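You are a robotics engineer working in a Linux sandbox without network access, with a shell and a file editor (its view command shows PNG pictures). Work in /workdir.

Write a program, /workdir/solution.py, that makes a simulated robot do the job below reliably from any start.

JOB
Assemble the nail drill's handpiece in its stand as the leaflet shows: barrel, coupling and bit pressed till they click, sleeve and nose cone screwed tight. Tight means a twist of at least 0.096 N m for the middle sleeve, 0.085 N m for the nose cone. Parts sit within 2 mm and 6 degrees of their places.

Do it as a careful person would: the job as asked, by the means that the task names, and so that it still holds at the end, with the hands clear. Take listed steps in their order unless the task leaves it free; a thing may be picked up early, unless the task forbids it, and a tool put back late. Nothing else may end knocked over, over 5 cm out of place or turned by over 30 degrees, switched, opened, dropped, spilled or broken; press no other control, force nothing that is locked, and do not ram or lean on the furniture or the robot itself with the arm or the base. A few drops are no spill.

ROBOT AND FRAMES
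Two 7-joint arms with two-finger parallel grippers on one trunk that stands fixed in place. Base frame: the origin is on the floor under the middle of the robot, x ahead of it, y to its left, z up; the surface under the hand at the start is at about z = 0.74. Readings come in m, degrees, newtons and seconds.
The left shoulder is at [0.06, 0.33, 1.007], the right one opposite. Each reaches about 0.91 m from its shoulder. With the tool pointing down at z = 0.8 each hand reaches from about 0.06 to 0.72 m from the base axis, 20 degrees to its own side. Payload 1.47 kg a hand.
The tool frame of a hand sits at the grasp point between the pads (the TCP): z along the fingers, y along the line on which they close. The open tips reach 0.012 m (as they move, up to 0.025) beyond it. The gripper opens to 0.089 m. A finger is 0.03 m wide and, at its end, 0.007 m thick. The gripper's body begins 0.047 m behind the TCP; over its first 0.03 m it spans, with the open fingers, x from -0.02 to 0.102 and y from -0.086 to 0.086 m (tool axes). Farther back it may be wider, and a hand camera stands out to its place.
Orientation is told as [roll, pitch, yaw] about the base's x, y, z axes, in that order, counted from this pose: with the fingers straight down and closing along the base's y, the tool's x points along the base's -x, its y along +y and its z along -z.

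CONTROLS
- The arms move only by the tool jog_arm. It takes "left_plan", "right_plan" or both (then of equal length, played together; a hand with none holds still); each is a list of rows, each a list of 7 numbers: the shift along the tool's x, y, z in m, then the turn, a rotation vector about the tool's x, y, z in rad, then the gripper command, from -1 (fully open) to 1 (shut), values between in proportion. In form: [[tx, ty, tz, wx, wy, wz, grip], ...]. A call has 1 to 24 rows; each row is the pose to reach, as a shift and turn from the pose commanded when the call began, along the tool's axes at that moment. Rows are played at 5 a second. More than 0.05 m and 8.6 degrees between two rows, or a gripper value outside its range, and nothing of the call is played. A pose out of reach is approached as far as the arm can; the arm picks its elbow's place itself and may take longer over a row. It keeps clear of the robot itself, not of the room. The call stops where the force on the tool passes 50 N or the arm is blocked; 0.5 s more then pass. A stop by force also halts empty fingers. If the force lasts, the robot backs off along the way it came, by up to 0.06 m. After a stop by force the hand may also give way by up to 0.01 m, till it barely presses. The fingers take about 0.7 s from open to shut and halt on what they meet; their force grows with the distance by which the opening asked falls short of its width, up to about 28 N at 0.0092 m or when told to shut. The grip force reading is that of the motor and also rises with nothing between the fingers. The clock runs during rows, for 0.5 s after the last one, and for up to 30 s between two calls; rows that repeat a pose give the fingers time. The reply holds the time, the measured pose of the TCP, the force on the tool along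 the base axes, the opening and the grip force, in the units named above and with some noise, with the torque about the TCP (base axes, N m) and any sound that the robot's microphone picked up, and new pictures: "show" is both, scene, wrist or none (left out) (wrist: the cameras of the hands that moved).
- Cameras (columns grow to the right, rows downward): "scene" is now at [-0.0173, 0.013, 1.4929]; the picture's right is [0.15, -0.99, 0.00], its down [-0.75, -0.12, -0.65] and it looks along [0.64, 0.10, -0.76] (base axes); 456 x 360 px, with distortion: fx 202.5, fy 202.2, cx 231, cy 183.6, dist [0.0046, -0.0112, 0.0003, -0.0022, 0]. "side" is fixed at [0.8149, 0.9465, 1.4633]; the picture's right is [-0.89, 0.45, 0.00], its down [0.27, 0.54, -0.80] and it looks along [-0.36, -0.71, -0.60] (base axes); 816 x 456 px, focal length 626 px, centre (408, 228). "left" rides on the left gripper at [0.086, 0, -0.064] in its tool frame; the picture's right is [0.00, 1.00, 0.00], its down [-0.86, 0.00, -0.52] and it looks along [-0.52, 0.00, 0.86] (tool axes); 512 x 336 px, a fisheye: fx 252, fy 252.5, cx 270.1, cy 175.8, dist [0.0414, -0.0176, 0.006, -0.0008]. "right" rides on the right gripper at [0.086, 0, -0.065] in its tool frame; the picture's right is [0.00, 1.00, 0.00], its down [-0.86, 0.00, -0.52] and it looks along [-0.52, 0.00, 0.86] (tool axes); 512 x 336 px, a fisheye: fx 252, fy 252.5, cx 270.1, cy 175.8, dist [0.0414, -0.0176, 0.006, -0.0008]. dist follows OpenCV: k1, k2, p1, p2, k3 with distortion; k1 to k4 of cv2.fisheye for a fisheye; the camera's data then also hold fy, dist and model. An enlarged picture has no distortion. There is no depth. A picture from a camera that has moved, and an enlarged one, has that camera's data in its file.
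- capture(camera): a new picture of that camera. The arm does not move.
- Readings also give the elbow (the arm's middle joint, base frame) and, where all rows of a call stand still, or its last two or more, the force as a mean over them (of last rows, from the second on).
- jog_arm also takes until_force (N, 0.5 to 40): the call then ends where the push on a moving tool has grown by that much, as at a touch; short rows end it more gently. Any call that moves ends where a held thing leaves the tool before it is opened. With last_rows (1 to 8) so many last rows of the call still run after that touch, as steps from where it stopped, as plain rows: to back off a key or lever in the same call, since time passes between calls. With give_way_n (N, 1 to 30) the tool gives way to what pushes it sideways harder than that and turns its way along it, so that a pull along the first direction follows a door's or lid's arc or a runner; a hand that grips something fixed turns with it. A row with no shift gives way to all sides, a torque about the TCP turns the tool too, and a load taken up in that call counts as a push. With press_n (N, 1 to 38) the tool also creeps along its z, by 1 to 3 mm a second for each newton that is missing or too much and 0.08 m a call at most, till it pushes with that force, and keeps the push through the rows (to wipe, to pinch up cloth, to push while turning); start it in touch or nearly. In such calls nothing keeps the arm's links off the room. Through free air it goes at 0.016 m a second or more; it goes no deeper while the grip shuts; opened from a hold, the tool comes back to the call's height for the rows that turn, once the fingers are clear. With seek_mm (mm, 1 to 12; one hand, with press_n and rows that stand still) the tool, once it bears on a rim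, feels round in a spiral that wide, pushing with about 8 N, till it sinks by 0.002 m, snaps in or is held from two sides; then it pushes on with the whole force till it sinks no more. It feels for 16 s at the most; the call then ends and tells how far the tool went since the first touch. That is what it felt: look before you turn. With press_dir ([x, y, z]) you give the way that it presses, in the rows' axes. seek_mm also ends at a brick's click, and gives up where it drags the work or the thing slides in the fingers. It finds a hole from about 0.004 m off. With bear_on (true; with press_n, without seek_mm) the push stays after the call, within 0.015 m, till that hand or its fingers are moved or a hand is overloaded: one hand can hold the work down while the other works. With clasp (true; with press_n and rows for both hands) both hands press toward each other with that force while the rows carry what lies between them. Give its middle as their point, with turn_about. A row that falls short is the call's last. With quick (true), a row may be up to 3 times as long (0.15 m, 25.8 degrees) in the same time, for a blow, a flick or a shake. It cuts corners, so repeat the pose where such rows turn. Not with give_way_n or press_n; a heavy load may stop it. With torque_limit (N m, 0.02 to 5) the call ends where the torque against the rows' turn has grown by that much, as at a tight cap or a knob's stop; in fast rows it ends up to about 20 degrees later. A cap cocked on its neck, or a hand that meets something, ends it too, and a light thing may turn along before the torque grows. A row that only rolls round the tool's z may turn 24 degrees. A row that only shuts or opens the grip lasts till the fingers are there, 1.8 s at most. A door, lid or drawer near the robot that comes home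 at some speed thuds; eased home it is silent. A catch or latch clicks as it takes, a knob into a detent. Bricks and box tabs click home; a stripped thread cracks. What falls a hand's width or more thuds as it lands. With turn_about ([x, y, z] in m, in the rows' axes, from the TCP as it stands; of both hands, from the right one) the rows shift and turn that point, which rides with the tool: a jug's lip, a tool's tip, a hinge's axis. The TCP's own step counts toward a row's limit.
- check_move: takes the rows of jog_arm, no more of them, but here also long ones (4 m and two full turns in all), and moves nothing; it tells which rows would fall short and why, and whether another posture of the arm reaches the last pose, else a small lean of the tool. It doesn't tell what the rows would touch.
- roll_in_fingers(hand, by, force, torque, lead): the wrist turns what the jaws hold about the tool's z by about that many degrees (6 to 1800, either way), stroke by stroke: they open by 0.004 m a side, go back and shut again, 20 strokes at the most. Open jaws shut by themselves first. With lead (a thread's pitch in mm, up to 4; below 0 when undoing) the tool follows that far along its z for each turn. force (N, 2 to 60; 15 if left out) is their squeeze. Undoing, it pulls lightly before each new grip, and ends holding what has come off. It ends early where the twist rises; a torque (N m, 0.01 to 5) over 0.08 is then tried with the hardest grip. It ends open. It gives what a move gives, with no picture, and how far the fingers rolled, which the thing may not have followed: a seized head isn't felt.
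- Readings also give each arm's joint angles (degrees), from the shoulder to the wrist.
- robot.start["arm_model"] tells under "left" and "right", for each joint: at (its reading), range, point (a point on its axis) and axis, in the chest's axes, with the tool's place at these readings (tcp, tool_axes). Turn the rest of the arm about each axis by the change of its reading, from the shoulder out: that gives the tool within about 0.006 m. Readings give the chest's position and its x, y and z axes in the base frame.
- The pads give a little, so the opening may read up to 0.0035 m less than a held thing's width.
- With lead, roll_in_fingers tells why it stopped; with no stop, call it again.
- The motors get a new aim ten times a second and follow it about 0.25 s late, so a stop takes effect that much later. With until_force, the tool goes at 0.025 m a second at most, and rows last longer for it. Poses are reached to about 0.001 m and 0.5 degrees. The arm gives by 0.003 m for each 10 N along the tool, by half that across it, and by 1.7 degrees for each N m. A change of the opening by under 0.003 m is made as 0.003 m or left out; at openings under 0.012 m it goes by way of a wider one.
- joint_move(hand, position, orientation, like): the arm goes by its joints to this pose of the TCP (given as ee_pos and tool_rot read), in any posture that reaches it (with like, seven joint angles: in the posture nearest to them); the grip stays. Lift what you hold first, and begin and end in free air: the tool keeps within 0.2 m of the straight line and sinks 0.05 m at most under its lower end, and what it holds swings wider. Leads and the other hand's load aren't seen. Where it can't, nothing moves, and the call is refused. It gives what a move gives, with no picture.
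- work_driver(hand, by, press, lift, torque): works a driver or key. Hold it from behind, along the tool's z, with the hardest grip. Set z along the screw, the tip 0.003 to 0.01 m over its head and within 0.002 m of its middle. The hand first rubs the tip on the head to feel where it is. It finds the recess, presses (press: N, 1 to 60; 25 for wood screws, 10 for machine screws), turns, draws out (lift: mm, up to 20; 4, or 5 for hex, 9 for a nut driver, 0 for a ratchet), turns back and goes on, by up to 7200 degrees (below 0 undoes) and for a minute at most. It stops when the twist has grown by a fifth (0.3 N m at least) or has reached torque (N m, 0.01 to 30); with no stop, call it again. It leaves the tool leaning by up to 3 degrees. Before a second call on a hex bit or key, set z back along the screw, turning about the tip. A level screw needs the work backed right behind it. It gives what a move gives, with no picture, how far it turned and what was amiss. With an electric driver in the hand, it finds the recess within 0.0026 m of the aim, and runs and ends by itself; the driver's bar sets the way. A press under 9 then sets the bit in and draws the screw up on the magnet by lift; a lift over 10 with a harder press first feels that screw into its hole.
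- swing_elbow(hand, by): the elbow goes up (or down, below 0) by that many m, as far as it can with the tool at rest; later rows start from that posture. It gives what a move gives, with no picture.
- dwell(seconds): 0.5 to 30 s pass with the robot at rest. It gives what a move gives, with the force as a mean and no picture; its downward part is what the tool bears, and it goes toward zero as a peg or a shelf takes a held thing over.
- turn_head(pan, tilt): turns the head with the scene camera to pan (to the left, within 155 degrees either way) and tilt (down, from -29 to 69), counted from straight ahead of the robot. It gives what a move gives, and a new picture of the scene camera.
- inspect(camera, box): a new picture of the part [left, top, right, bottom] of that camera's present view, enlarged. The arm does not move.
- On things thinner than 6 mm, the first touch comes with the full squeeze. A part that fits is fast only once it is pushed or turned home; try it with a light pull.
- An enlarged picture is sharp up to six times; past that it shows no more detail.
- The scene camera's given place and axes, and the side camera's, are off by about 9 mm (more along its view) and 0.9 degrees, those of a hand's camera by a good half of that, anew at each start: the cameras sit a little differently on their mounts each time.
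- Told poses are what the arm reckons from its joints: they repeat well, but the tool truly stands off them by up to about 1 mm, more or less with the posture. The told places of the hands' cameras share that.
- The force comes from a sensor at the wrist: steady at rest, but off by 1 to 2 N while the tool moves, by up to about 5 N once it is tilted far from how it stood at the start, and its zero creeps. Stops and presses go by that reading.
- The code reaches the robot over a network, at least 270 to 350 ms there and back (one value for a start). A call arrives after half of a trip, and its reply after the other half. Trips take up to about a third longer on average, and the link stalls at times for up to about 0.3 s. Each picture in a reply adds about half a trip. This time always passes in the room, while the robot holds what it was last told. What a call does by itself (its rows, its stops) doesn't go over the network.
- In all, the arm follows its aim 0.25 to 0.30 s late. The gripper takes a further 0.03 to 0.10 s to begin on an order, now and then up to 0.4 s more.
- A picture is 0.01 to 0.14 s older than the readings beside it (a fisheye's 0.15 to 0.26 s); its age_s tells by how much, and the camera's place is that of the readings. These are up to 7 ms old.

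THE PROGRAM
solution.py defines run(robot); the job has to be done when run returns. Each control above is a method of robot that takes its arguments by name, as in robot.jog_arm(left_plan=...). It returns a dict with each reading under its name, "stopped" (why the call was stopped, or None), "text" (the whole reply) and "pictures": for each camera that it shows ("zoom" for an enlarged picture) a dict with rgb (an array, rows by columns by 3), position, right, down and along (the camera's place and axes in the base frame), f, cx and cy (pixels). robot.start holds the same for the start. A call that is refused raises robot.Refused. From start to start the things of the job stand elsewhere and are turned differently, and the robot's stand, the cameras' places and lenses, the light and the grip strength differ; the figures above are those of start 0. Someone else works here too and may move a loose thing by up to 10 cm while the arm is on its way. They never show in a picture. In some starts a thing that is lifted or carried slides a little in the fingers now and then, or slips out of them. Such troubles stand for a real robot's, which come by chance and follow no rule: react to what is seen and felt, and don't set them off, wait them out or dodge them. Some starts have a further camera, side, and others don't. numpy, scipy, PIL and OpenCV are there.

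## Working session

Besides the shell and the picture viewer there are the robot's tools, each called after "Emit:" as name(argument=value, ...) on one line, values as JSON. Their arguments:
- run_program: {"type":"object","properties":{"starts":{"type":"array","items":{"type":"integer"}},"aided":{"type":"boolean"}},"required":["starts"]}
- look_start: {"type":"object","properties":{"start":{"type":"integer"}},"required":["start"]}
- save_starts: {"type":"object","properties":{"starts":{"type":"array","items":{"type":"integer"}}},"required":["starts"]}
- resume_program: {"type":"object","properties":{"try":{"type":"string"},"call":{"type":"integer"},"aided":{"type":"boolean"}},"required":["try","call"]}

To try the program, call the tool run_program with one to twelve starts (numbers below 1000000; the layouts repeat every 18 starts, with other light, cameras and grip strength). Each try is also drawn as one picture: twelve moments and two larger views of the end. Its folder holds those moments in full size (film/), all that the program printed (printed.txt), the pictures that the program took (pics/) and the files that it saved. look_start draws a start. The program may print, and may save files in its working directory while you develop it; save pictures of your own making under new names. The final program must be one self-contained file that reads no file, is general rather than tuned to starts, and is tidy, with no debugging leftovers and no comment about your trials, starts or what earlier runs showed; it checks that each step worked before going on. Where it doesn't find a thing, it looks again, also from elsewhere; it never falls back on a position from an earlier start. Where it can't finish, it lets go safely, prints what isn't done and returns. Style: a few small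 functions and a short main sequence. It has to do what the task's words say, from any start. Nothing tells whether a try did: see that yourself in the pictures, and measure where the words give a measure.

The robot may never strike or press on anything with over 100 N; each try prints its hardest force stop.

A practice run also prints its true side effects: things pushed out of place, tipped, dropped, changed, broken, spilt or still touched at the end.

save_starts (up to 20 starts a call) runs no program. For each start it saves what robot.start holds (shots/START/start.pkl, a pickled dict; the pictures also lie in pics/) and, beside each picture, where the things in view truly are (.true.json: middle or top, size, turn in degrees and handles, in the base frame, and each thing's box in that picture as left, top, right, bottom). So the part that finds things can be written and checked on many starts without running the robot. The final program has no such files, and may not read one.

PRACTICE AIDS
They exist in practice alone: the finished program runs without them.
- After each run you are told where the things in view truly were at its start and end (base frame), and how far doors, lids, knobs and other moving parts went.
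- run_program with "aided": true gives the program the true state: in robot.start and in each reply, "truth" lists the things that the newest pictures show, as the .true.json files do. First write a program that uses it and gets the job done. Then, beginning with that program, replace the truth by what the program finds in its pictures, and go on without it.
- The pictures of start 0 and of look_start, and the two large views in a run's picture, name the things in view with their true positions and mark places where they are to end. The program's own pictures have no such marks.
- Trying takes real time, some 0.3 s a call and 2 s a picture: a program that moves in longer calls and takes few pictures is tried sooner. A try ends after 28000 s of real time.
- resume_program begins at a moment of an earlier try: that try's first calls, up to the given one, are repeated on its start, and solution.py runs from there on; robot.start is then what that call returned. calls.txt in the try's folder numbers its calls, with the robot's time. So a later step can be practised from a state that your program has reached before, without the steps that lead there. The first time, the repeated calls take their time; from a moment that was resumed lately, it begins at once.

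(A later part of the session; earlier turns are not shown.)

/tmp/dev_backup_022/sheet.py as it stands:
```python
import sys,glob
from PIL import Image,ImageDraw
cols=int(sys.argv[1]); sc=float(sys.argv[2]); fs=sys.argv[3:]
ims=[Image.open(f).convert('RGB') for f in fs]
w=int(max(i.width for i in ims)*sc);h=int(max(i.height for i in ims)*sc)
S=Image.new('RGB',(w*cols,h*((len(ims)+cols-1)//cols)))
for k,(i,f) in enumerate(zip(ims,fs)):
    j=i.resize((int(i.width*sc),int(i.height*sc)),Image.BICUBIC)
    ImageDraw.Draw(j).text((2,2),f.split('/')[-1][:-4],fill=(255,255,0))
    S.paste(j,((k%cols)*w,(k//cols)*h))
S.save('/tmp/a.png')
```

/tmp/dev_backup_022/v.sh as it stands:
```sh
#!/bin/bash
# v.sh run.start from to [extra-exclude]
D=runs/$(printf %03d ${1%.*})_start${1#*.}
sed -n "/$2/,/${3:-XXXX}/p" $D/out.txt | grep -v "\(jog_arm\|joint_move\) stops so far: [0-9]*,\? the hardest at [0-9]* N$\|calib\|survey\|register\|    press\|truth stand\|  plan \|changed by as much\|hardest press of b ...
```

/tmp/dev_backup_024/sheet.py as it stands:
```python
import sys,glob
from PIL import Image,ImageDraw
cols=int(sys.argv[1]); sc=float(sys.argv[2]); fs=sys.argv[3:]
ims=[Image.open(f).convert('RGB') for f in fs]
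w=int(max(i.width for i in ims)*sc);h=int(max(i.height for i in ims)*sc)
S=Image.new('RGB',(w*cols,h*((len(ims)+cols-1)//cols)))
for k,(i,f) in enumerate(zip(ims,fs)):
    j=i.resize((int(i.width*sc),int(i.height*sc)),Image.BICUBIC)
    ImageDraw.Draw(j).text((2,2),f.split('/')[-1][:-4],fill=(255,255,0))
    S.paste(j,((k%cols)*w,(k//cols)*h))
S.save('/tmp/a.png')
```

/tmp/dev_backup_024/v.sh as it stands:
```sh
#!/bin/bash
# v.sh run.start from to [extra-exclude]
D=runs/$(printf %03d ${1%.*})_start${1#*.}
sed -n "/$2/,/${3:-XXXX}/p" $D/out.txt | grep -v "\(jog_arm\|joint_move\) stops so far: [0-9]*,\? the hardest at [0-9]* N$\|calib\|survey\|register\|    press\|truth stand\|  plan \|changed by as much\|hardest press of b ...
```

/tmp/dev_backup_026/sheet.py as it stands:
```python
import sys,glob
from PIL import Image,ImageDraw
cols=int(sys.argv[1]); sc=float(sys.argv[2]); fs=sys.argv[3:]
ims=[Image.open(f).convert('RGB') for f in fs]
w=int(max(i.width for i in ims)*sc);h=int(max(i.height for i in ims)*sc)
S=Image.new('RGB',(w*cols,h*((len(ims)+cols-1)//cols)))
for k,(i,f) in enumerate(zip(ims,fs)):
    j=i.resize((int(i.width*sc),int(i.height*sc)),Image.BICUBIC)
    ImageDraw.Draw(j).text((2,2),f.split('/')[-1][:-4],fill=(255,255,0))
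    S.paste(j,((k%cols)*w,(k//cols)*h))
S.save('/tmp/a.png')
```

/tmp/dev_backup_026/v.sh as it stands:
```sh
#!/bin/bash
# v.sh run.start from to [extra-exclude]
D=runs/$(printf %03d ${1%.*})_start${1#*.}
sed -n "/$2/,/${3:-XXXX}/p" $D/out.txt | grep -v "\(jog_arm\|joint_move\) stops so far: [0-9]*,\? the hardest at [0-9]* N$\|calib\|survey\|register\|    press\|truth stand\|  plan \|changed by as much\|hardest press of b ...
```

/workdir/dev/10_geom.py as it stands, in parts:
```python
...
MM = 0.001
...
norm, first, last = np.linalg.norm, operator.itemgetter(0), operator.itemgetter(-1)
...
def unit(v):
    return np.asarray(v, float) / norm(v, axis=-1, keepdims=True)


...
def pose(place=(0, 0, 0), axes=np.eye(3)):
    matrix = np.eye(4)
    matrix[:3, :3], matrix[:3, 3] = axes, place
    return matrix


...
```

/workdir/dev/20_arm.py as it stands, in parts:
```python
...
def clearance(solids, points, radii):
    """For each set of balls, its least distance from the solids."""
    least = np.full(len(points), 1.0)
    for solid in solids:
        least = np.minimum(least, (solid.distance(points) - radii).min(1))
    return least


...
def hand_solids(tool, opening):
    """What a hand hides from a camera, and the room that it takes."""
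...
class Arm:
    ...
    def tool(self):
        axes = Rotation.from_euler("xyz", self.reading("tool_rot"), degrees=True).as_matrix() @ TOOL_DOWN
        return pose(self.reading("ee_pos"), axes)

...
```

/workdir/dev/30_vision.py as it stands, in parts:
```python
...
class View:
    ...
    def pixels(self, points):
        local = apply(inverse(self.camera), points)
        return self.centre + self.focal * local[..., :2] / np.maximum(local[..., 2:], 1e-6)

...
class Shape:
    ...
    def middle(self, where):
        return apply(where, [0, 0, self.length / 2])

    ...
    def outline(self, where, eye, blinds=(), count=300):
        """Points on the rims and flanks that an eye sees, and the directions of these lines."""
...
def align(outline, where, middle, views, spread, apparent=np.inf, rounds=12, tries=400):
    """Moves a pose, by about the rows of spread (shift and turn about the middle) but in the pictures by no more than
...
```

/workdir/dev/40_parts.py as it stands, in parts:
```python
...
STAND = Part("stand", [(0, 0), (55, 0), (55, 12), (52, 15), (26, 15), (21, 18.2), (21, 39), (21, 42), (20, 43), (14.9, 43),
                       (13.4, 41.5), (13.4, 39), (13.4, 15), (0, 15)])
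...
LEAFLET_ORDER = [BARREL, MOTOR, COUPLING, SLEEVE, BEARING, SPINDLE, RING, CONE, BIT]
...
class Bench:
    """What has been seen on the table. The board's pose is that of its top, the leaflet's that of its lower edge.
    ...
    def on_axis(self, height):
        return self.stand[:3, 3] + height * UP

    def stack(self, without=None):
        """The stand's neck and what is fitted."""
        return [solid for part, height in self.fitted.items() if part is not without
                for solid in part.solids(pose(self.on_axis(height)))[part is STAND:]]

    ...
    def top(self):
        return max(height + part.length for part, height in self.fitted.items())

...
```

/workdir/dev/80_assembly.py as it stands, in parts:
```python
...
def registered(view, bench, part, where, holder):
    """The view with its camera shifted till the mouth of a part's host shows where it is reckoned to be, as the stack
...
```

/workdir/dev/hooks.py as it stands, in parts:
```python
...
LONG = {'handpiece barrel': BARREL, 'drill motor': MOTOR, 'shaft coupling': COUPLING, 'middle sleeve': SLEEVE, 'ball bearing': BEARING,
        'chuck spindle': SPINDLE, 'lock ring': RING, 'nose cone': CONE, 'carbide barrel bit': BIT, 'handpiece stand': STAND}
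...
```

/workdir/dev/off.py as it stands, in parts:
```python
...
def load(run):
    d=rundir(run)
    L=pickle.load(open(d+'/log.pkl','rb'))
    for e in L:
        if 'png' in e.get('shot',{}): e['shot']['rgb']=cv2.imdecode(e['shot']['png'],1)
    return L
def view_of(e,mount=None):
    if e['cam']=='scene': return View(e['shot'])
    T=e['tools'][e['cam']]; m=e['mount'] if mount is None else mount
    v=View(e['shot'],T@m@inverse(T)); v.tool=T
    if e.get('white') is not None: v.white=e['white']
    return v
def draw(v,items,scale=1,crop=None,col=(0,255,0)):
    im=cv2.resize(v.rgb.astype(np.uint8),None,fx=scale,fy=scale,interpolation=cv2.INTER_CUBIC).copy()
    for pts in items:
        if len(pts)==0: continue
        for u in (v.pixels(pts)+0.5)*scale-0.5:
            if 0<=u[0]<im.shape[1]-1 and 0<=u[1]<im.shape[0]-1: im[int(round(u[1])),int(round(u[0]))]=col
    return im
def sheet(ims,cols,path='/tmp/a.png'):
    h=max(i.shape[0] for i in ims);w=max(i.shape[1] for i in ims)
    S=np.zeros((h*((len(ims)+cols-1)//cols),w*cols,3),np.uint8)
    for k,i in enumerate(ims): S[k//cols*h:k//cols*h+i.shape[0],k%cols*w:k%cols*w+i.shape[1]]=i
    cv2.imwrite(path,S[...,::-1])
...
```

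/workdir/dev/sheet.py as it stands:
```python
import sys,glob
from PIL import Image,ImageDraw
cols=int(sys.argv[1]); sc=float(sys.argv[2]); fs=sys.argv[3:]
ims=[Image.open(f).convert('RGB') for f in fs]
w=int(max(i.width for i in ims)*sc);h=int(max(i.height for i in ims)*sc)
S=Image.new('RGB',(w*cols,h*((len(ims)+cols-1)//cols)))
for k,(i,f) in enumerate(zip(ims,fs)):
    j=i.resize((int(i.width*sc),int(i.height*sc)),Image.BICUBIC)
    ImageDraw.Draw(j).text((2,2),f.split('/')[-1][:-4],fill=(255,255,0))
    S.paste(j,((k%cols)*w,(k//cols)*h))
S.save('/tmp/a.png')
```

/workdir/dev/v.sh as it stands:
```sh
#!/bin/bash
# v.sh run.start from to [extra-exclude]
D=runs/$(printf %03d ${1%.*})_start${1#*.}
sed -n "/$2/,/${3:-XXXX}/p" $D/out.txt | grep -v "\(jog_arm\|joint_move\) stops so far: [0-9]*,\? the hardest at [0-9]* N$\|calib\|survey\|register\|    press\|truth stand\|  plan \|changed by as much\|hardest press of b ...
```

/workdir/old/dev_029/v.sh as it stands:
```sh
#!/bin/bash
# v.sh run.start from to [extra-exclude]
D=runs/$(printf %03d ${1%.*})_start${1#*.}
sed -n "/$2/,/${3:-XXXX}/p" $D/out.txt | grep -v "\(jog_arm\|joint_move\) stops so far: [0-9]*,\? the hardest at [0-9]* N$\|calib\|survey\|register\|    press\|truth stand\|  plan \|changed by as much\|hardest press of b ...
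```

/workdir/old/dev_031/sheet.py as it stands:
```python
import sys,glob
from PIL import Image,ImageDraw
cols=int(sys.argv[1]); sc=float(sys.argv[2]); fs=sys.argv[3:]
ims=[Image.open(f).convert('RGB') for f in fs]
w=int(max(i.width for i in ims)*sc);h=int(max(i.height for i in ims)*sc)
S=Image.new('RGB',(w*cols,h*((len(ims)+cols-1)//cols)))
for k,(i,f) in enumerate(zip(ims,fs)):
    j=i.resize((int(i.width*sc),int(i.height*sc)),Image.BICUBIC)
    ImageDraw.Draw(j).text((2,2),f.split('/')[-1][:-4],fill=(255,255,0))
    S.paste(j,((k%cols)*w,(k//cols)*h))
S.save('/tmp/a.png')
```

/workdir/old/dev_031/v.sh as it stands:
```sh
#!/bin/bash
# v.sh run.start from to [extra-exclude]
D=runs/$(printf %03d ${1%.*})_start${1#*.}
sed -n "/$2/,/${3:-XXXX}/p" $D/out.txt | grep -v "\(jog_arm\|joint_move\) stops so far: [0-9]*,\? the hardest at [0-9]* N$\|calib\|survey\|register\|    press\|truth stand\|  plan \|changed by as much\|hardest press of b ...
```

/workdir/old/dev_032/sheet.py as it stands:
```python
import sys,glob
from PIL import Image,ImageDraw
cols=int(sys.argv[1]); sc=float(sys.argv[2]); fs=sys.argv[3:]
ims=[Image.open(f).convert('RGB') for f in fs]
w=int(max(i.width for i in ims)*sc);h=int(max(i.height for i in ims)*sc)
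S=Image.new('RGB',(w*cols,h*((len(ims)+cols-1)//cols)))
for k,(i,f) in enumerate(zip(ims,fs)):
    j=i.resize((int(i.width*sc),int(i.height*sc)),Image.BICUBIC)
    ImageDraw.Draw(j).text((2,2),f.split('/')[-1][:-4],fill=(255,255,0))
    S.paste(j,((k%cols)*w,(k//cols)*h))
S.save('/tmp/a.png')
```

```bash
cd /workdir && W=140 dev/v.sh 32.99 "done lock" "done nose" | head -50; echo; W=140 dev/v.sh 32.105 "done lock" "done nose" | head -44
```

```text
== checkpoint 530 done lock ring t 1254.9
grasp right 0.034 [[0.11 -0.052 -0.993] [-0.002 0.001 0.032]] direct
last look 0.356 [0.313 0.119 -0.366] 0.293
at grasp [0.164 0.661 -0.378] [0.6 0.2 0.5] None
closed 0.024 28.0 [0.7 0.0 0.4]
lifted 0.024 [0.6 0.1 0.2]
held [-2.341 1.902 0.014] tilt 0.269 score [0.29 0.29 0.22 0.24] off [-2.665 0.850]
poised [-0.502 -0.070 158.0] [0.5 -0.1 0.2]
lowered to [0.549 0.210 141.9] [0.4 0.1 0.9]
truth nose cone [0.61 0.0 0.909] yaw -132.0 tilt 1 [0.894 0.923]
wiggled to [0.391 0.049 141.8] [0.4 0.2 3.8]
truth nose cone [0.61 0.0 0.909] yaw -132.0 tilt 0 [0.894 0.923]
held [0.692 0.126 0.122] tilt 0.214 score [0.31 0.31 0.29 0.31] off [0.651 -0.664]
poised [-0.102 -0.125 157.5] [0.5 -0.2 0.4]
lowered to [0.258 0.435 141.6] [0.5 -0.1 0.6]
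truth nose cone [0.609 0.0 0.908] yaw -132.0 tilt 0 [0.893 0.922]
wiggled to [0.150 0.898 132.2] [0.0 0.6 5.0]
truth nose cone [0.609 0.001 0.899] yaw -132.0 tilt 0 [0.884 0.913]
held [-2.104 -1.458 0.307] tilt 1.605 score [0.33 0.33 0.33 0.33] off [-2.263 -1.079]
checked 132.5
truth nose cone [0.609 0.0 0.899] yaw -132.0 tilt 0 [0.884 0.913]
held [-0.135 1.277 -1.270] tilt 3.576 score [0.27 0.27 0.27 0.27] off [-2.599 -0.402]
poised [-0.078 -0.375 159.5] [0.7 -0.1 0.0]
lowered to [0.621 0.524 147.0] [0.9 0.1 0.2]
truth nose cone [0.611 0.0 0.914] yaw -132.0 tilt 4 [0.898 0.929]
wiggled to [-0.055 0.465 133.3] [0.7 0.3 4.2]
truth nose cone [0.61 0.0 0.9] yaw -132.0 tilt 3 [0.885 0.915]
held [1.636 -0.865 -0.186] tilt 1.635 score [0.29 0.26 0.29 0.29] off [1.300 -0.901]
checked 133.1
truth nose cone [0.61 0.0 0.9] yaw -132.0 tilt 3 [0.885 0.915]
held [-1.801 1.629 -0.687] tilt 0.852 score [0.25 0.24 0.25 0.23] off [-0.700 0.427]
poised [0.118 -0.456 157.5] [0.9 -0.1 0.0]
lowered to [0.338 0.265 141.9] [1.0 -0.2 1.1]
truth nose cone [0.611 0.0 0.909] yaw -132.0 tilt 2 [0.894 0.924]
wiggled to [0.178 -0.497 141.8] [0.8 0.1 4.0]
truth nose cone [0.611 -0.001 0.909] yaw -132.0 tilt 2 [0.894 0.924]
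held [-0.031 -0.147 0.091] tilt 0.876 score [0.28 0.28 0.28 0.28] off [-0.493 -0.885]
poised [-0.590 0.478 157.4] [1.1 0.2 0.3]
lowered to [0.280 0.658 133.1] [0.5 0.8 0.8]
truth nose cone [0.611 0.0 0.9] yaw -132.0 tilt 2 [0.885 0.915]
wiggled to [0.628 0.199 133.3] [-0.5 -0.2 4.2]
truth nose cone [0.612 0.0 0.9] yaw -132.0 tilt 2 [0.885 0.915]
held [1.415 -0.433 -0.007] tilt 1.377 score [0.32 0.32 0.3 0.32] off [1.564 -0.515]
checked 133.3
truth nose cone [0.611 0.0 0.9] yaw -132.0 tilt 1 [0.885 0.915]
TROUBLE the nose cone does not go in
truth nose cone [0.611 0.0 0.931] yaw -132.0 tilt 2 [0.916 0.946]
put down [0.126 0.142 -0.412] [0.9 0.1 0.9]
examine left [0.439 0.000 0.754] nose cone 0.477
#664 found nose cone 0.36 alt 0.03 flip 0.13 err 1.3 tilt 0/0 [0.44 -0.001 0.754] [-0.0 -0.01 1.0]

== checkpoint 619 done lock ring t 1427.1
grasp left 0.034 [[0.0 -0.0 -1.0] [-0.0 -0.0 0.029]] direct
last look 0.498 [-0.128 0.536 -0.970] 0.432
at grasp [-0.096 0.151 0.682] [-0.2 1.1 0.8] None
closed 0.024 28.1 [0.1 1.1 1.2]
lifted 0.024 [-0.1 1.0 0.8]
held [-1.567 0.494 0.039] tilt 2.345 score [0.28 0.3 0.3 0.3] off [-1.843 1.485]
poised [-0.036 0.376 158.7] [0.2 0.9 1.0]
lowered to [0.733 -0.593 147.2] [0.0 1.2 1.6]
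truth nose cone [0.599 0.012 0.914] yaw 154.0 tilt 2 [0.899 0.928]
wiggled to [0.168 -0.327 147.1] [-0.2 0.9 5.2]
truth nose cone [0.598 0.012 0.914] yaw 154.0 tilt 2 [0.899 0.928]
held [-0.322 0.000 -0.135] tilt 0.406 score [0.3 0.3 0.3 0.3] off [-0.488 -0.192]
poised [-0.189 0.284 158.1] [0.0 0.9 0.7]
lowered to [-0.089 0.184 142.0] [-0.1 1.0 1.4]
truth nose cone [0.599 0.013 0.909] yaw 154.0 tilt 1 [0.894 0.923]
wiggled to [-0.154 0.549 142.0] [-0.1 1.2 4.1]
truth nose cone [0.599 0.013 0.909] yaw 154.0 tilt 1 [0.894 0.923]
held [0.272 -0.762 -0.179] tilt 1.008 score [0.34 0.34 0.3 0.34] off [-0.917 0.221]
poised [-0.760 -0.230 157.5] [-0.2 1.2 0.9]
lowered to [0.343 -0.365 142.2] [0.1 1.1 1.4]
truth nose cone [0.599 0.012 0.908] yaw 154.0 tilt 1 [0.894 0.923]
wiggled to [0.037 -0.359 142.2] [-0.2 1.1 5.3]
truth nose cone [0.599 0.012 0.908] yaw 154.0 tilt 1 [0.894 0.923]
held [-0.782 0.024 -0.513] tilt 1.375 score [0.32 0.32 0.32 0.32] off [-1.214 0.034]
poised [-0.827 0.449 156.7] [-0.2 0.9 0.8]
lowered to [0.041 -0.119 147.3] [-0.3 1.3 1.5]
truth nose cone [0.599 0.013 0.914] yaw 154.0 tilt 1 [0.899 0.928]
wiggled to [-0.123 0.253 147.1] [-0.3 1.1 5.3]
truth nose cone [0.599 0.013 0.914] yaw 154.0 tilt 1 [0.899 0.928]
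held [-0.638 0.112 -0.044] tilt 0.372 score [0.31 0.31 0.31 0.31] off [-0.897 1.100]
poised [0.038 0.265 157.1] [-0.1 0.6 0.6]
lowered to [0.638 0.165 146.8] [-0.1 1.0 2.0]
truth nose cone [0.6 0.013 0.914] yaw 154.0 tilt 1 [0.899 0.928]
wiggled to [0.373 0.630 146.7] [-0.4 1.3 5.1]
truth nose cone [0.6 0.014 0.914] yaw 154.0 tilt 1 [0.899 0.928]
TROUBLE the nose cone does not go in
truth nose cone [0.6 0.014 0.932] yaw 154.0 tilt 1 [0.917 0.946]
put down [0.024 -0.345 -0.431] [-0.9 1.4 3.2]
examine right [0.428 -0.007 0.754] nose cone 0.389
#728 found nose cone 0.39 alt 0.07 flip 0.13 err 0.4 tilt 0/0 [0.429 -0.005 0.754] [-0.0 -0.0 1.0]
grasp left 0.034 [[-0.186 0.18 -0.966] [0.004 -0.004 0.031]] direct
last look 0.608 [0.292 0.304 -1.186] 0.818
at grasp [-0.168 -0.100 0.105] [0.3 1.0 0.9] None
```

```bash
cd /workdir && sed -n '/done lock/,/TROUBLE/p' runs/032_start99/out.txt | grep "register" | cut -c1-120; grep "truth spindle\|truth stand" runs/032_start99/out.txt | sed -n 6,12p | cut -c1-100; grep calibrated runs/032_start99/out.txt;  sed -n '/done lock/,/TROUBLE/p' runs/032_start105/out.txt | grep "register" | cut -c1-120; rm -f /tmp/a.png; python3 dev/sheet.py 1 1 $(ls runs/032_start99/d_*insert_nose* | head -2)
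```

```text
2864     register spindle 0.3314 [-0.0617, -0.0605, -0.5962] 0.2983 from 65 -8
2879     register spindle 0.4024 [-0.211, -0.5973, 0.3261] 0.441 from 165 -8
2959     register spindle 0.3098 [-0.3261, -1.073, 0.2179] 1.5741 from 165 -8
2983     register spindle 0.3327 [-0.4618, 0.0229, -0.3147] 0.2684 from 80 -10
3058     register spindle 0.326 [1.1377, -0.3012, -0.6225] 1.1528 from 80 -10
3113     register spindle 0.3331 [0.1117, 0.4012, 0.1567] 0.4942 from 164 0
3124     register spindle 0.3362 [-0.2448, -0.8856, 0.4198] 1.3203 from 164 0
3144     register spindle 0.3789 [0.8965, -0.4752, -0.3691] 0.704 from 65 -7
3205     register spindle 0.3186 [1.4738, -0.7413, -0.3301] 0.7586 from 65 -7
3284     register spindle 0.2934 [-0.0284, -0.0905, 0.8805] 0.4063 from 165 0
3300     register spindle 0.3093 [-0.298, -1.0734, 0.7715] 0.8176 from 165 0
3321     register spindle 0.3377 [1.6172, -0.828, -0.39] 1.1313 from 65 -8
3392     register spindle 0.3699 [1.6731, -0.8354, -0.266] 0.9609 from 65 -8
3407     register spindle 0.2695 [-0.2585, -0.6485, 0.5896] 0.67 from 165 -8
3498     register spindle 0.2708 [-0.0329, 0.1542, 0.5308] 0.2991 from 165 -8
3569     register spindle 0.3516 [2.5456, -1.212, 0.0214] 1.0005 from 65 0
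1798    truth stand [0.608, 0.002, 0.772] yaw -89.0 tilt 0 [0.749, 0.795]
2080    truth stand [0.608, 0.002, 0.772] yaw -90.0 tilt 0 [0.749, 0.795]
2224    truth stand [0.608, 0.002, 0.772] yaw -90.0 tilt 0 [0.749, 0.795]
2334    truth stand [0.608, 0.002, 0.772] yaw -90.0 tilt 0 [0.749, 0.795]
2478    truth spindle [0.607, 0.002, 0.88] yaw -86.0 tilt 0 [0.851, 0.908]
2492    truth spindle [0.607, 0.002, 0.88] yaw -86.0 tilt 0 [0.851, 0.908]
2492    truth stand [0.608, 0.002, 0.772] yaw -90.0 tilt 0 [0.749, 0.795]
 114   calibrated [-0.0001, 0.0045, -0.0024, -0.0023, 0.0018, -0.0067, -0.0043, 0.0037, -0.0025, 0.0079, -0.0072, 0.0118, 0.6082, 0.0023, 0.7516] 0.6636
3239     register spindle 0.3378 [-0.8264, -0.4525, 0.3414] 0.0845 from -64 -7
3257     register spindle 0.4025 [-0.1508, 0.427, 0.2182] 0.1273 from -164 -7
3318     register spindle 0.4008 [0.0283, -0.161, 0.1285] 0.0433 from -164 -7
3336     register spindle 0.3539 [-0.9365, -0.4637, 0.0705] 0.737 from -64 -7
3436     register spindle 0.3479 [-0.8233, -0.4106, 0.0835] 0.584 from -64 -7
3452     register spindle 0.3629 [0.0142, 0.001, -0.1043] 0.5878 from -154 -7
3541     register spindle 0.3571 [-0.0459, 0.1084, -0.0514] 0.7262 from -154 -7
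3558     register spindle 0.3527 [-0.2375, -0.1783, 0.4488] 0.0687 from -64 -7
3631     register spindle 0.3591 [0.0185, 0.0273, -0.13] 0.4719 from -64 -7
3646     register spindle 0.314 [-0.2101, 0.571, 0.369] 0.9824 from -164 -7
```

View /tmp/a.png

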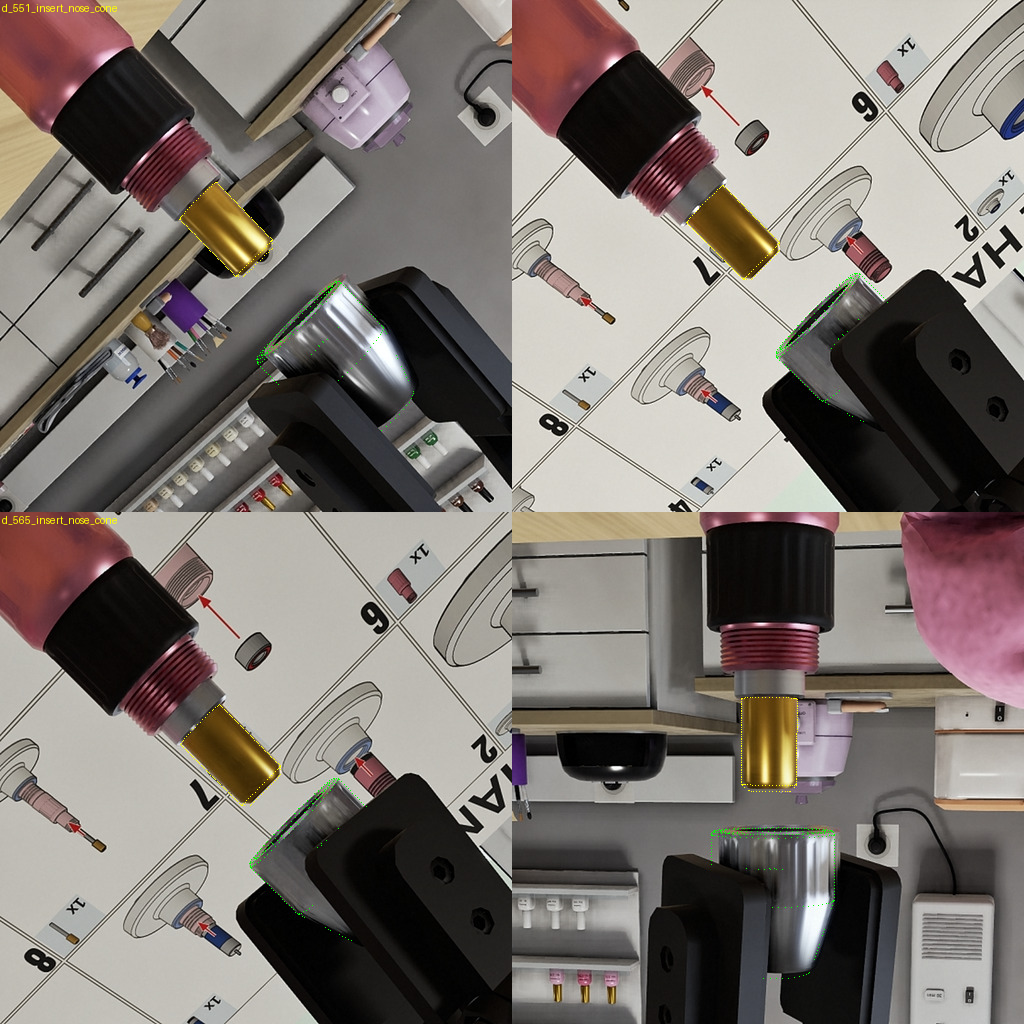

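```bash
cd /workdir && cat > /tmp/mkobs.py <<'EOF'
exec(open('/workdir/dev/off.py').read())
def say(*a): pass
byname={p.name:p for p in LEAFLET_ORDER}
OBS=[]
for r in (29,31,32):
  for d in sorted(glob.glob('/workdir/runs/%03d_start*'%r)):
    run='%d.%s'%(r,d.split('start')[1]); L=pickle.load(open(d+'/log.pkl','rb'))
    E=[e for e in L if e['tag'].startswith('insert') and 'where' in e['note']]
    i=0
    while i<len(E)-1:
        if np.allclose(E[i]['note']['where'],E[i+1]['note']['where']): OBS.append(dict(run=run,n=E[i+1]['n'],part=E[i]['note']['part'],es=E[i:i+2])); i+=2
        else: i+=1
pickle.dump(OBS,open('/tmp/obs.pkl','wb'))
import collections; print(collections.Counter(o['part'] for o in OBS))
EOF
python3 /tmp/mkobs.py
cat > /tmp/ob.py <<'EOF'
exec(open('/workdir/dev/off.py').read())
def say(*a): pass
byname={p.name:p for p in LEAFLET_ORDER}; longname={v:k for k,v in LONG.items()}
OBS=pickle.load(open('/tmp/obs.pkl','rb'))
class H: pass
def setup(o):
    e=o['es'][0]; n=e['note']; part=byname[n['part']]; bench=Bench(); bench.stand=n['stand']
    bench.fitted={STAND:0,**{p:p.seat for p in LEAFLET_ORDER[:LEAFLET_ORDER.index(part)]}}
    arm=H(); arm.tool=e['tools'][n['arm']]; arm.opening=e['widths'][n['arm']]; arm.name=n['arm']; views=[]
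    for x in o['es']:
        x=dict(x); x['shot']=dict(x['shot']); x['shot']['rgb']=cv2.imdecode(x['shot']['png'],1)
        views.append(registered(view_of(x),bench,part,n['where'],arm))
    return arm,bench,part,n['where'],views
def old_fit(arm,bench,part,where,views):
    blinds, (x, y, z) = hand_solids(arm.tool, arm.opening) + bench.stack(), arm.tool[:3, :3].T
    spreads = [[[*slide * x, 0, 0, 0], [*1.5 * MM * y, 0, 0, 0], [*slide * z, 0, 0, 0], [0, 0, 0, *20 * slide * y],
                [0, 0, 0, *0.015 * unit(np.cross(y, where[:3, 2]))]] for slide in (1.2 * MM, 2 * MM, 4 * MM, 4 * MM)]
    results = [align(lambda at, eye: part.outline(at, eye, blinds), where, part.middle(where), views, spread, rounds=18) for spread in spreads]
    return (*max(results, key=lambda result: result[1] / (1 + norm(part.middle(result[0] - where)) / part.length)),blinds)
def error(o,bench,part,seen):
    T=o['es'][1]['truth']; a=np.array(T[longname[part]]['centre']); b=np.array(T[longname[part.host]]['centre'])
    return ((part.middle(seen)-part.host.middle(pose(bench.on_axis(part.host.seat))))-(a-b))*1e3
def crop(v,pts,c,half=110,scale=2):
    im=draw(v,pts,scale); u=(v.pixels(c)*scale).astype(int); h=half*scale
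    im=np.pad(im,((h,h),(h,h),(0,0))); return im[u[1]:u[1]+2*h,u[0]:u[0]+2*h]
EOF
cat > /tmp/ob1.py <<'EOF'
exec(open('/tmp/ob.py').read())
ims=[]
for o in OBS:
    if o['part']=='nose cone' and (o['run'],o['n']) in [('32.99',551),('32.105',[x['n'] for x in OBS if x['run']=='32.105' and x['part']=='nose cone'][0]),('32.90',[x['n'] for x in OBS if x['run']=='32.90' and x['part']=='nose cone'][1])]:
        s=setup(o); seen,score,blinds=old_fit(*s); arm,bench,part,where,views=s
        print(o['run'],o['n'],score,error(o,bench,part,seen),error(o,bench,part,where))
        ims+=[crop(v,[part.outline(seen,v.eye,blinds,count=500)[0]],part.middle(seen)) for v in views]
sheet([ims[i] for i in (0,2,4,1,3,5)],3)
EOF
rm -f /tmp/a.png; python3 /tmp/ob1.py
```

```text
Counter({'coupling': 126, 'nose cone': 95, 'middle sleeve': 80, 'lock ring': 39, 'motor': 38, 'spindle': 37, 'barrel': 36, 'bearing': 36, 'bit': 33})
32.105 641 0.2962033604335574 [-2.6963 -1.086   0.3486] [-1.2109 -1.0028  0.3202]
32.90 607 0.3108974023896456 [-1.5252  2.4202  0.7723] [-1.0789  1.6817  0.2513]
32.99 551 0.289132819470184 [-2.711   0.8861  0.2847] [-0.2943 -1.093   0.2619]
```

View /tmp/a.png

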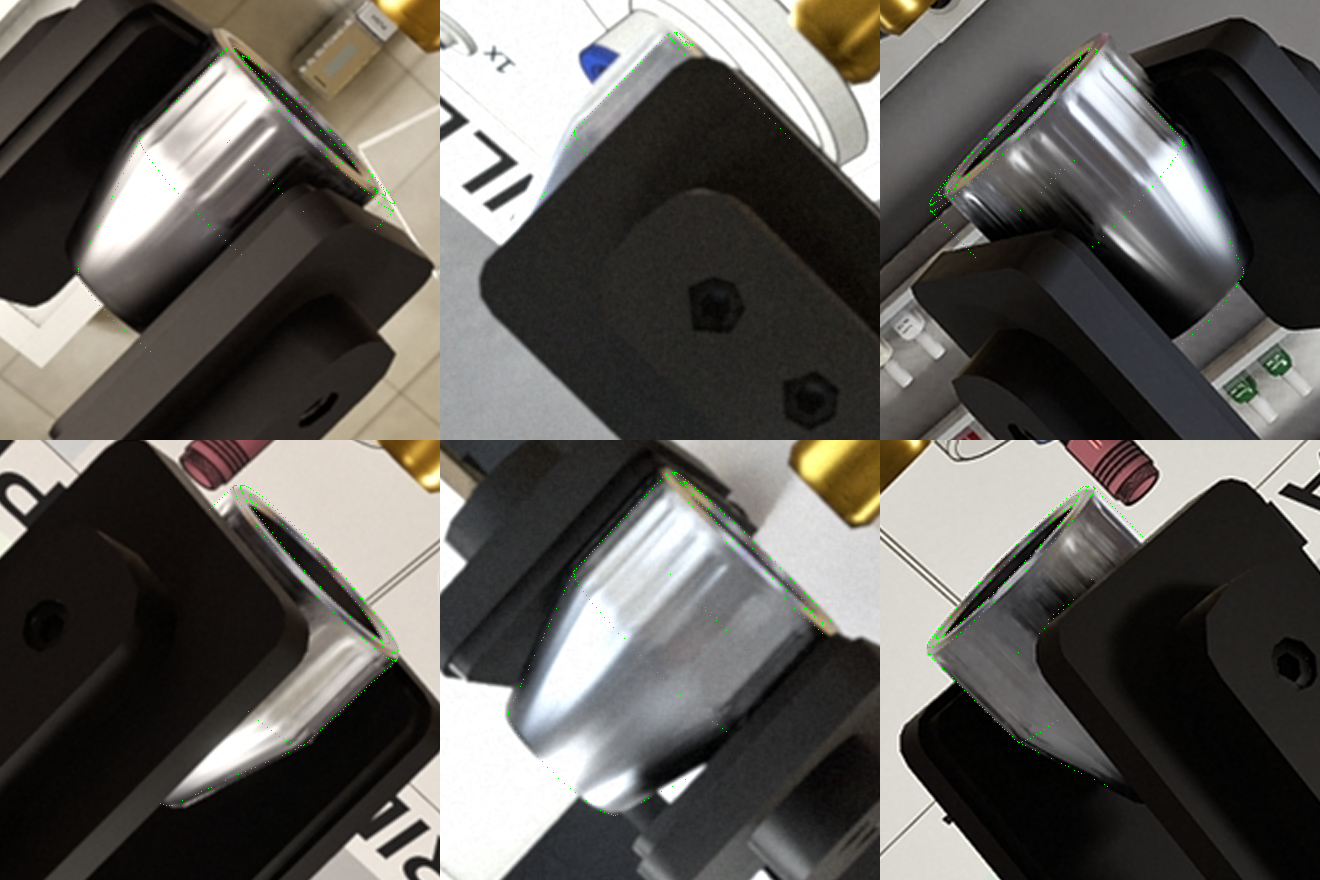

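```bash
cd /workdir && cat > /tmp/ob2.py <<'EOF'
exec(open('/tmp/ob.py').read())
def gen_fit(arm,bench,part,where,views,mode):
    hand=hand_solids(arm.tool, arm.opening)
    blinds, (x, y, z) = hand + bench.stack(), arm.tool[:3, :3].T
    def outline(at,eye):
        P,D=part.outline(at,eye,blinds)
        flank=abs(D@at[:3,2])>0.5
        behind=clearance(hand,P[:,None]+unit(P-eye)[:,None]*np.linspace(0,0.04,20)[:,None],0)<(0.0015)
        keep={'old':np.ones(len(P),bool),'A':~(flank&behind),'B':~flank,'C':~behind}[mode]
        return P[keep],D[keep]
    spreads = [[[*slide * x, 0, 0, 0], [*1.5 * MM * y, 0, 0, 0], [*slide * z, 0, 0, 0], [0, 0, 0, *20 * slide * y],
                [0, 0, 0, *0.015 * unit(np.cross(y, where[:3, 2]))]] for slide in (1.2 * MM, 2 * MM, 4 * MM, 4 * MM)]
    results = [align(outline, where, part.middle(where), views, spread, rounds=18) for spread in spreads]
    return max(results, key=lambda result: result[1] / (1 + norm(part.middle(result[0] - where)) / part.length))
R={}
for o in [o for o in OBS if o['part']==sys.argv[1]][int(sys.argv[2])::2]:
    try: s=setup(o)
    except Trouble: continue
    arm,bench,part,where,views=s
    if (where-bench.stand)[2,3]<bench.top(): continue
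    R.setdefault('prior',[]).append([*error(o,bench,part,where),0])
    for m in ('old','A','B','C'):
        try: seen,sc=gen_fit(*s,m)
        except Exception as e: seen,sc=where,0
        R.setdefault(m,[]).append([*error(o,bench,part,seen),sc])
    R.setdefault('id',[]).append((o['run'],o['n']))
pickle.dump(R,open('/tmp/ob2_%s.pkl'%sys.argv[2],'wb'))
EOF
cat > /tmp/ob2s.py <<'EOF'
import pickle,numpy as np
np.set_printoptions(precision=2,suppress=True,linewidth=200)
A=[pickle.load(open('/tmp/ob2_%d.pkl'%i,'rb')) for i in (0,1)]
ids=A[0]['id']+A[1]['id']
for m in A[0]:
    if m=='id': continue
    E=np.array(A[0][m]+A[1][m]); d=np.hypot(E[:,0],E[:,1]); print(m,len(E),'mean',E[:,:3].mean(0),'pct',np.percentile(d,[50,75,90,100]),'>1.5:',(d>1.5).sum(),'score',np.percentile(E[:,3],[0,10,50]),[ids[i] for i in np.argsort(-d)[:3]])
EOF
(python3 /tmp/ob2.py "nose cone" 0 & python3 /tmp/ob2.py "nose cone" 1; wait); python3 /tmp/ob2s.py
```

```text
prior 58 mean [ 0.49 -0.11  0.9 ] pct [ 1.25  2.15  2.78 10.61] >1.5: 25 score [0. 0. 0.] [('29.64', 875), ('29.64', 867), ('29.64', 861)]
old 58 mean [-0.33 -0.26  1.06] pct [ 1.31  2.15  2.96 13.4 ] >1.5: 24 score [0.05 0.25 0.3 ] [('29.64', 867), ('29.64', 875), ('29.64', 861)]
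A 58 mean [ 0.29 -0.01  0.76] pct [ 1.18  2.19  3.73 10.72] >1.5: 21 score [0.05 0.2  0.27] [('29.64', 875), ('29.64', 867), ('29.64', 861)]
B 58 mean [ 0.19 -0.11  0.04] pct [ 1.27  2.17  2.68 14.48] >1.5: 24 score [0.03 0.21 0.26] [('29.64', 867), ('29.64', 875), ('29.64', 861)]
C 58 mean [0.43 0.28 0.61] pct [ 1.32  2.64  4.   10.06] >1.5: 25 score [0.05 0.25 0.32] [('29.64', 867), ('29.64', 875), ('29.64', 861)]
```

```bash
cd /workdir && cat >> /tmp/ob2s.py <<'EOF'
import sys
if len(sys.argv)>1:
  ms=[m for m in A[0] if m!='id']; print(ms)
  for i in sorted(range(len(ids)),key=lambda i:ids[i]):
    if not ids[i][0].startswith('29'): print('%s.%d'%ids[i],' | '.join('%4.1f %4.1f'%tuple((A[0][m]+A[1][m])[i][:2]) for m in ms))
EOF
python3 /tmp/ob2s.py 1 | tail -n +6
```

```text
['prior', 'old', 'A', 'B', 'C']
31.73.550 -1.1  0.1 | -1.4  0.1 | -0.8 -0.1 | -0.3  0.8 | -0.8 -0.1
31.73.567 -1.4 -2.1 | -1.2 -3.3 | -0.2 -1.3 | -0.8 -0.7 | -0.1 -1.2
31.73.581 -0.3 -1.8 | -1.2 -1.7 | -0.3  0.3 | -1.0 -0.6 | -0.9 -1.7
31.74.565  1.2  0.1 |  0.2  0.1 |  1.5  0.2 |  1.3  0.5 |  1.5  0.2
31.76.511  0.7 -0.3 |  1.1 -0.6 |  0.9 -0.6 |  1.2 -1.1 |  1.2 -0.7
31.77.585 -0.7 -0.1 | -0.1  0.1 |  0.0  0.1 | -0.7 -1.2 |  0.0  0.1
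31.79.509  1.2 -1.9 | -1.5 -0.0 | -0.0 -0.1 | -0.2  0.2 | -0.0 -0.1
31.82.526 -0.2  1.1 | -0.2  2.2 | -0.0  2.2 |  0.2  1.2 | -0.1  2.2
31.83.629  1.0 -0.3 | -0.2 -0.1 | -0.2 -0.2 | -0.1 -0.0 | -0.1 -0.3
31.84.489  0.8 -1.3 | -0.8 -0.2 |  0.9 -2.3 |  0.9 -2.3 |  1.9 -1.2
31.85.571  0.5  0.5 |  0.0  1.4 |  0.0  1.3 | -0.1  0.8 |  0.0  1.3
31.86.501 -2.1 -0.2 |  0.1  0.6 | -0.4  0.4 | -0.4  0.4 |  0.6  0.9
31.88.533  1.0  0.3 | -1.1 -0.5 | -0.8 -0.7 |  0.2 -1.0 | -0.0 -0.9
31.88.550 -0.2 -0.1 | -1.2 -0.4 | -0.9 -0.5 |  0.1  2.6 | -0.9 -0.5
32.101.543 -0.4  0.3 | -0.5 -0.3 | -0.6 -0.3 | -0.4  0.1 | -0.4 -0.3
32.105.641 -1.2 -1.0 | -2.7 -1.1 | -3.6 -1.5 | -3.6 -1.5 | -1.4  3.3
32.105.654 -1.1 -0.2 | -1.4 -0.1 | -0.7  1.7 | -0.8  2.0 | -0.0  3.5
32.105.667 -2.1 -0.1 | -2.0 -0.5 | -0.7  0.1 | -0.8  0.2 | -1.0  4.2
32.105.684 -1.3 -1.0 | -2.0 -1.2 | -1.9 -1.0 | -2.0 -0.8 | -2.7  4.9
32.105.700 -2.3 -1.1 | -3.0 -0.9 | -2.6  0.8 | -2.4  1.1 | -1.5  2.6
32.105.750  0.6 -0.2 |  0.3 -0.0 |  0.1  0.8 | -0.0 -0.1 |  0.2  0.8
32.107.535  2.2 -1.7 |  0.3  0.3 |  0.4  0.2 |  0.5  0.3 |  0.5  0.2
32.90.595  0.8  1.0 | -0.9  1.5 | -0.4  1.7 | -0.4  1.7 | -0.4  1.7
32.90.607 -1.1  1.7 | -1.5  2.4 | -1.2  2.6 | -1.0  1.7 | -1.1  2.6
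32.90.620 -1.3  0.8 | -1.1  0.8 | -0.6  1.0 | -0.3 -0.8 | -0.6  1.0
32.90.636 -1.1  1.1 | -0.5 -0.3 | -0.1 -0.1 | -0.2 -0.1 | -0.2 -0.1
32.91.578  0.7 -0.6 |  0.5 -0.5 |  0.9 -0.6 |  0.9 -0.4 |  0.8 -0.6
32.92.550  2.2  0.1 | -1.4 -0.3 | -0.4 -0.2 | -0.4 -0.1 | -0.4 -0.2
32.93.511 -1.3  0.1 | -0.7 -0.2 | -1.2 -1.0 | -1.3 -1.8 |  0.1 -0.4
32.94.548  2.5 -0.0 |  0.7  0.2 |  3.3 -1.6 |  1.4  0.5 |  3.4 -1.6
32.95.525  0.4  0.1 | -1.8  0.9 | -1.3 -0.4 | -1.7 -1.2 |  0.6 -0.7
32.95.542 -1.3  1.2 | -0.9  0.4 | -0.5 -0.9 | -0.5 -0.9 | -0.5 -0.9
32.96.574 -0.1 -1.2 | -0.9  0.2 | -0.7  0.2 | -0.7  0.0 | -0.4  0.3
32.98.540 -0.7  0.2 | -0.1 -0.2 | -0.9  1.6 | -0.5  0.4 | -0.9  1.7
32.99.551 -0.3 -1.1 | -2.7  0.9 | -2.6 -2.1 | -2.4 -1.4 | -1.5 -2.3
32.99.565 -1.0  0.2 | -0.3  0.3 | -0.3 -0.0 | -1.7 -1.1 |  1.1 -0.2
32.99.588 -2.1 -0.6 | -1.9  1.2 |  0.4  0.8 | -1.9 -1.1 |  0.3  0.8
32.99.610  0.0 -0.6 | -1.9  1.3 |  0.3  0.3 | -0.3 -1.3 |  1.4  0.2
32.99.627 -1.5  1.3 | -1.5  0.9 | -0.7  1.0 | -0.2  2.2 | -1.3  3.1
32.99.682  1.8 -0.9 | -1.7  0.2 |  1.3 -2.0 |  1.2 -1.6 |  0.1 -2.1
32.99.699 -2.5 -0.4 | -1.3 -0.9 | -0.7  0.9 | -0.5 -0.7 | -0.7  0.8
32.99.712 -1.2 -0.3 | -0.8 -0.4 |  0.3 -0.3 |  0.1 -0.3 |  0.4 -0.3
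```

```bash
cd /workdir && cat /tmp/r12.py res.sh /tmp/e70.py
```

```text
exec(open('/workdir/dev/off.py').read())
def setq(rig,a,q):
    T=a.chain.forward(q[None])[0][0]
    rig.readings.update({a.name+'_ee_pos':T[:3,3],a.name+'_tool_rot':Rotation.from_matrix(T[:3,:3]@TOOL_DOWN).as_euler('xyz',degrees=True),a.name+'_joint angles':np.degrees(q)})
def jog(self,*goals,opening=None,**k):
    if opening is not None: self.rig.readings[self.name+'_width']=opening
    if goals:
        q,ok=self.chain.solve(goals[-1][None],self.joints[None]); setq(self.rig,self,q[0])
    return dict(stopped=None)
def swing(self,q): setq(self.rig,self,q)
Arm.jog=jog; Arm.swing=swing
if __name__=='__main__':
  for run,cp,part in (('24.12','*done_bearing',SPINDLE),('24.17','*done_coupling',SLEEVE)):
    rig,bench,_=state(run,cp)
    arm,(tool,opening),docks=plan_pick(rig,bench,part)
    above=tool@pose([0,0,-0.06])
    print(arm.name,'other',arm.other.tool[:3,3], 'self',arm.tool[:3,3])
    try: park(arm.other,bench); print('parked')
    except Trouble as t: print('park',t)
    arm.jog(opening=opening)
    S=bench.solids()+arm.other.solids()
    q,st=arm.chain.postures(above[None],S); print(st,np.degrees(q).round(), 'room',arm.room(above[None],S), arm.chain.postures(tool[None],bench.solids(part)))
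    print('armclear',[ (i,round(float(clearance([s],*arm.chain.balls(q))[0]),3)) for i,s in enumerate(S) if clearance([s],*arm.chain.balls(q))[0]<0.05])
    print('room',[ (i,round(float(arm.room(above[None],[s])[0]),4),s.half) for i,s in enumerate(S) if arm.room(above[None],[s])[0]<0.01])
    try: arm.reach([above],bench.solids(),room=0); print('ok')
    except Trouble as t: print(t)
#!/bin/bash
# res.sh run start checkpoint expfile
D=runs/$(printf %03d $1)_start$2; echo "STATE = '$(cat $D/cp_$(printf %03d $3)_*)'" > /tmp/state.py
cat dev/[1-8][0-9]_*.py dev/hooks.py /tmp/state.py "${@:4}" > solution.py; basename $D
def run(robot):
    rig, bench, _ = restore(robot)
    try:
        NCALL[0] = 273
        bench.loose.pop(COUPLING); bench.fitted[COUPLING] = 0.0905
        for arm in rig.arms: arm.asked = arm.opening
        for part in LEAFLET_ORDER[2:3]:
            ok = assemble(rig, bench, part); say('result', part.name, ok)
            if not ok: break
            bench.fitted[part] = part.seat
    except Exception:
        say(traceback.format_exc())
    save_log()
```

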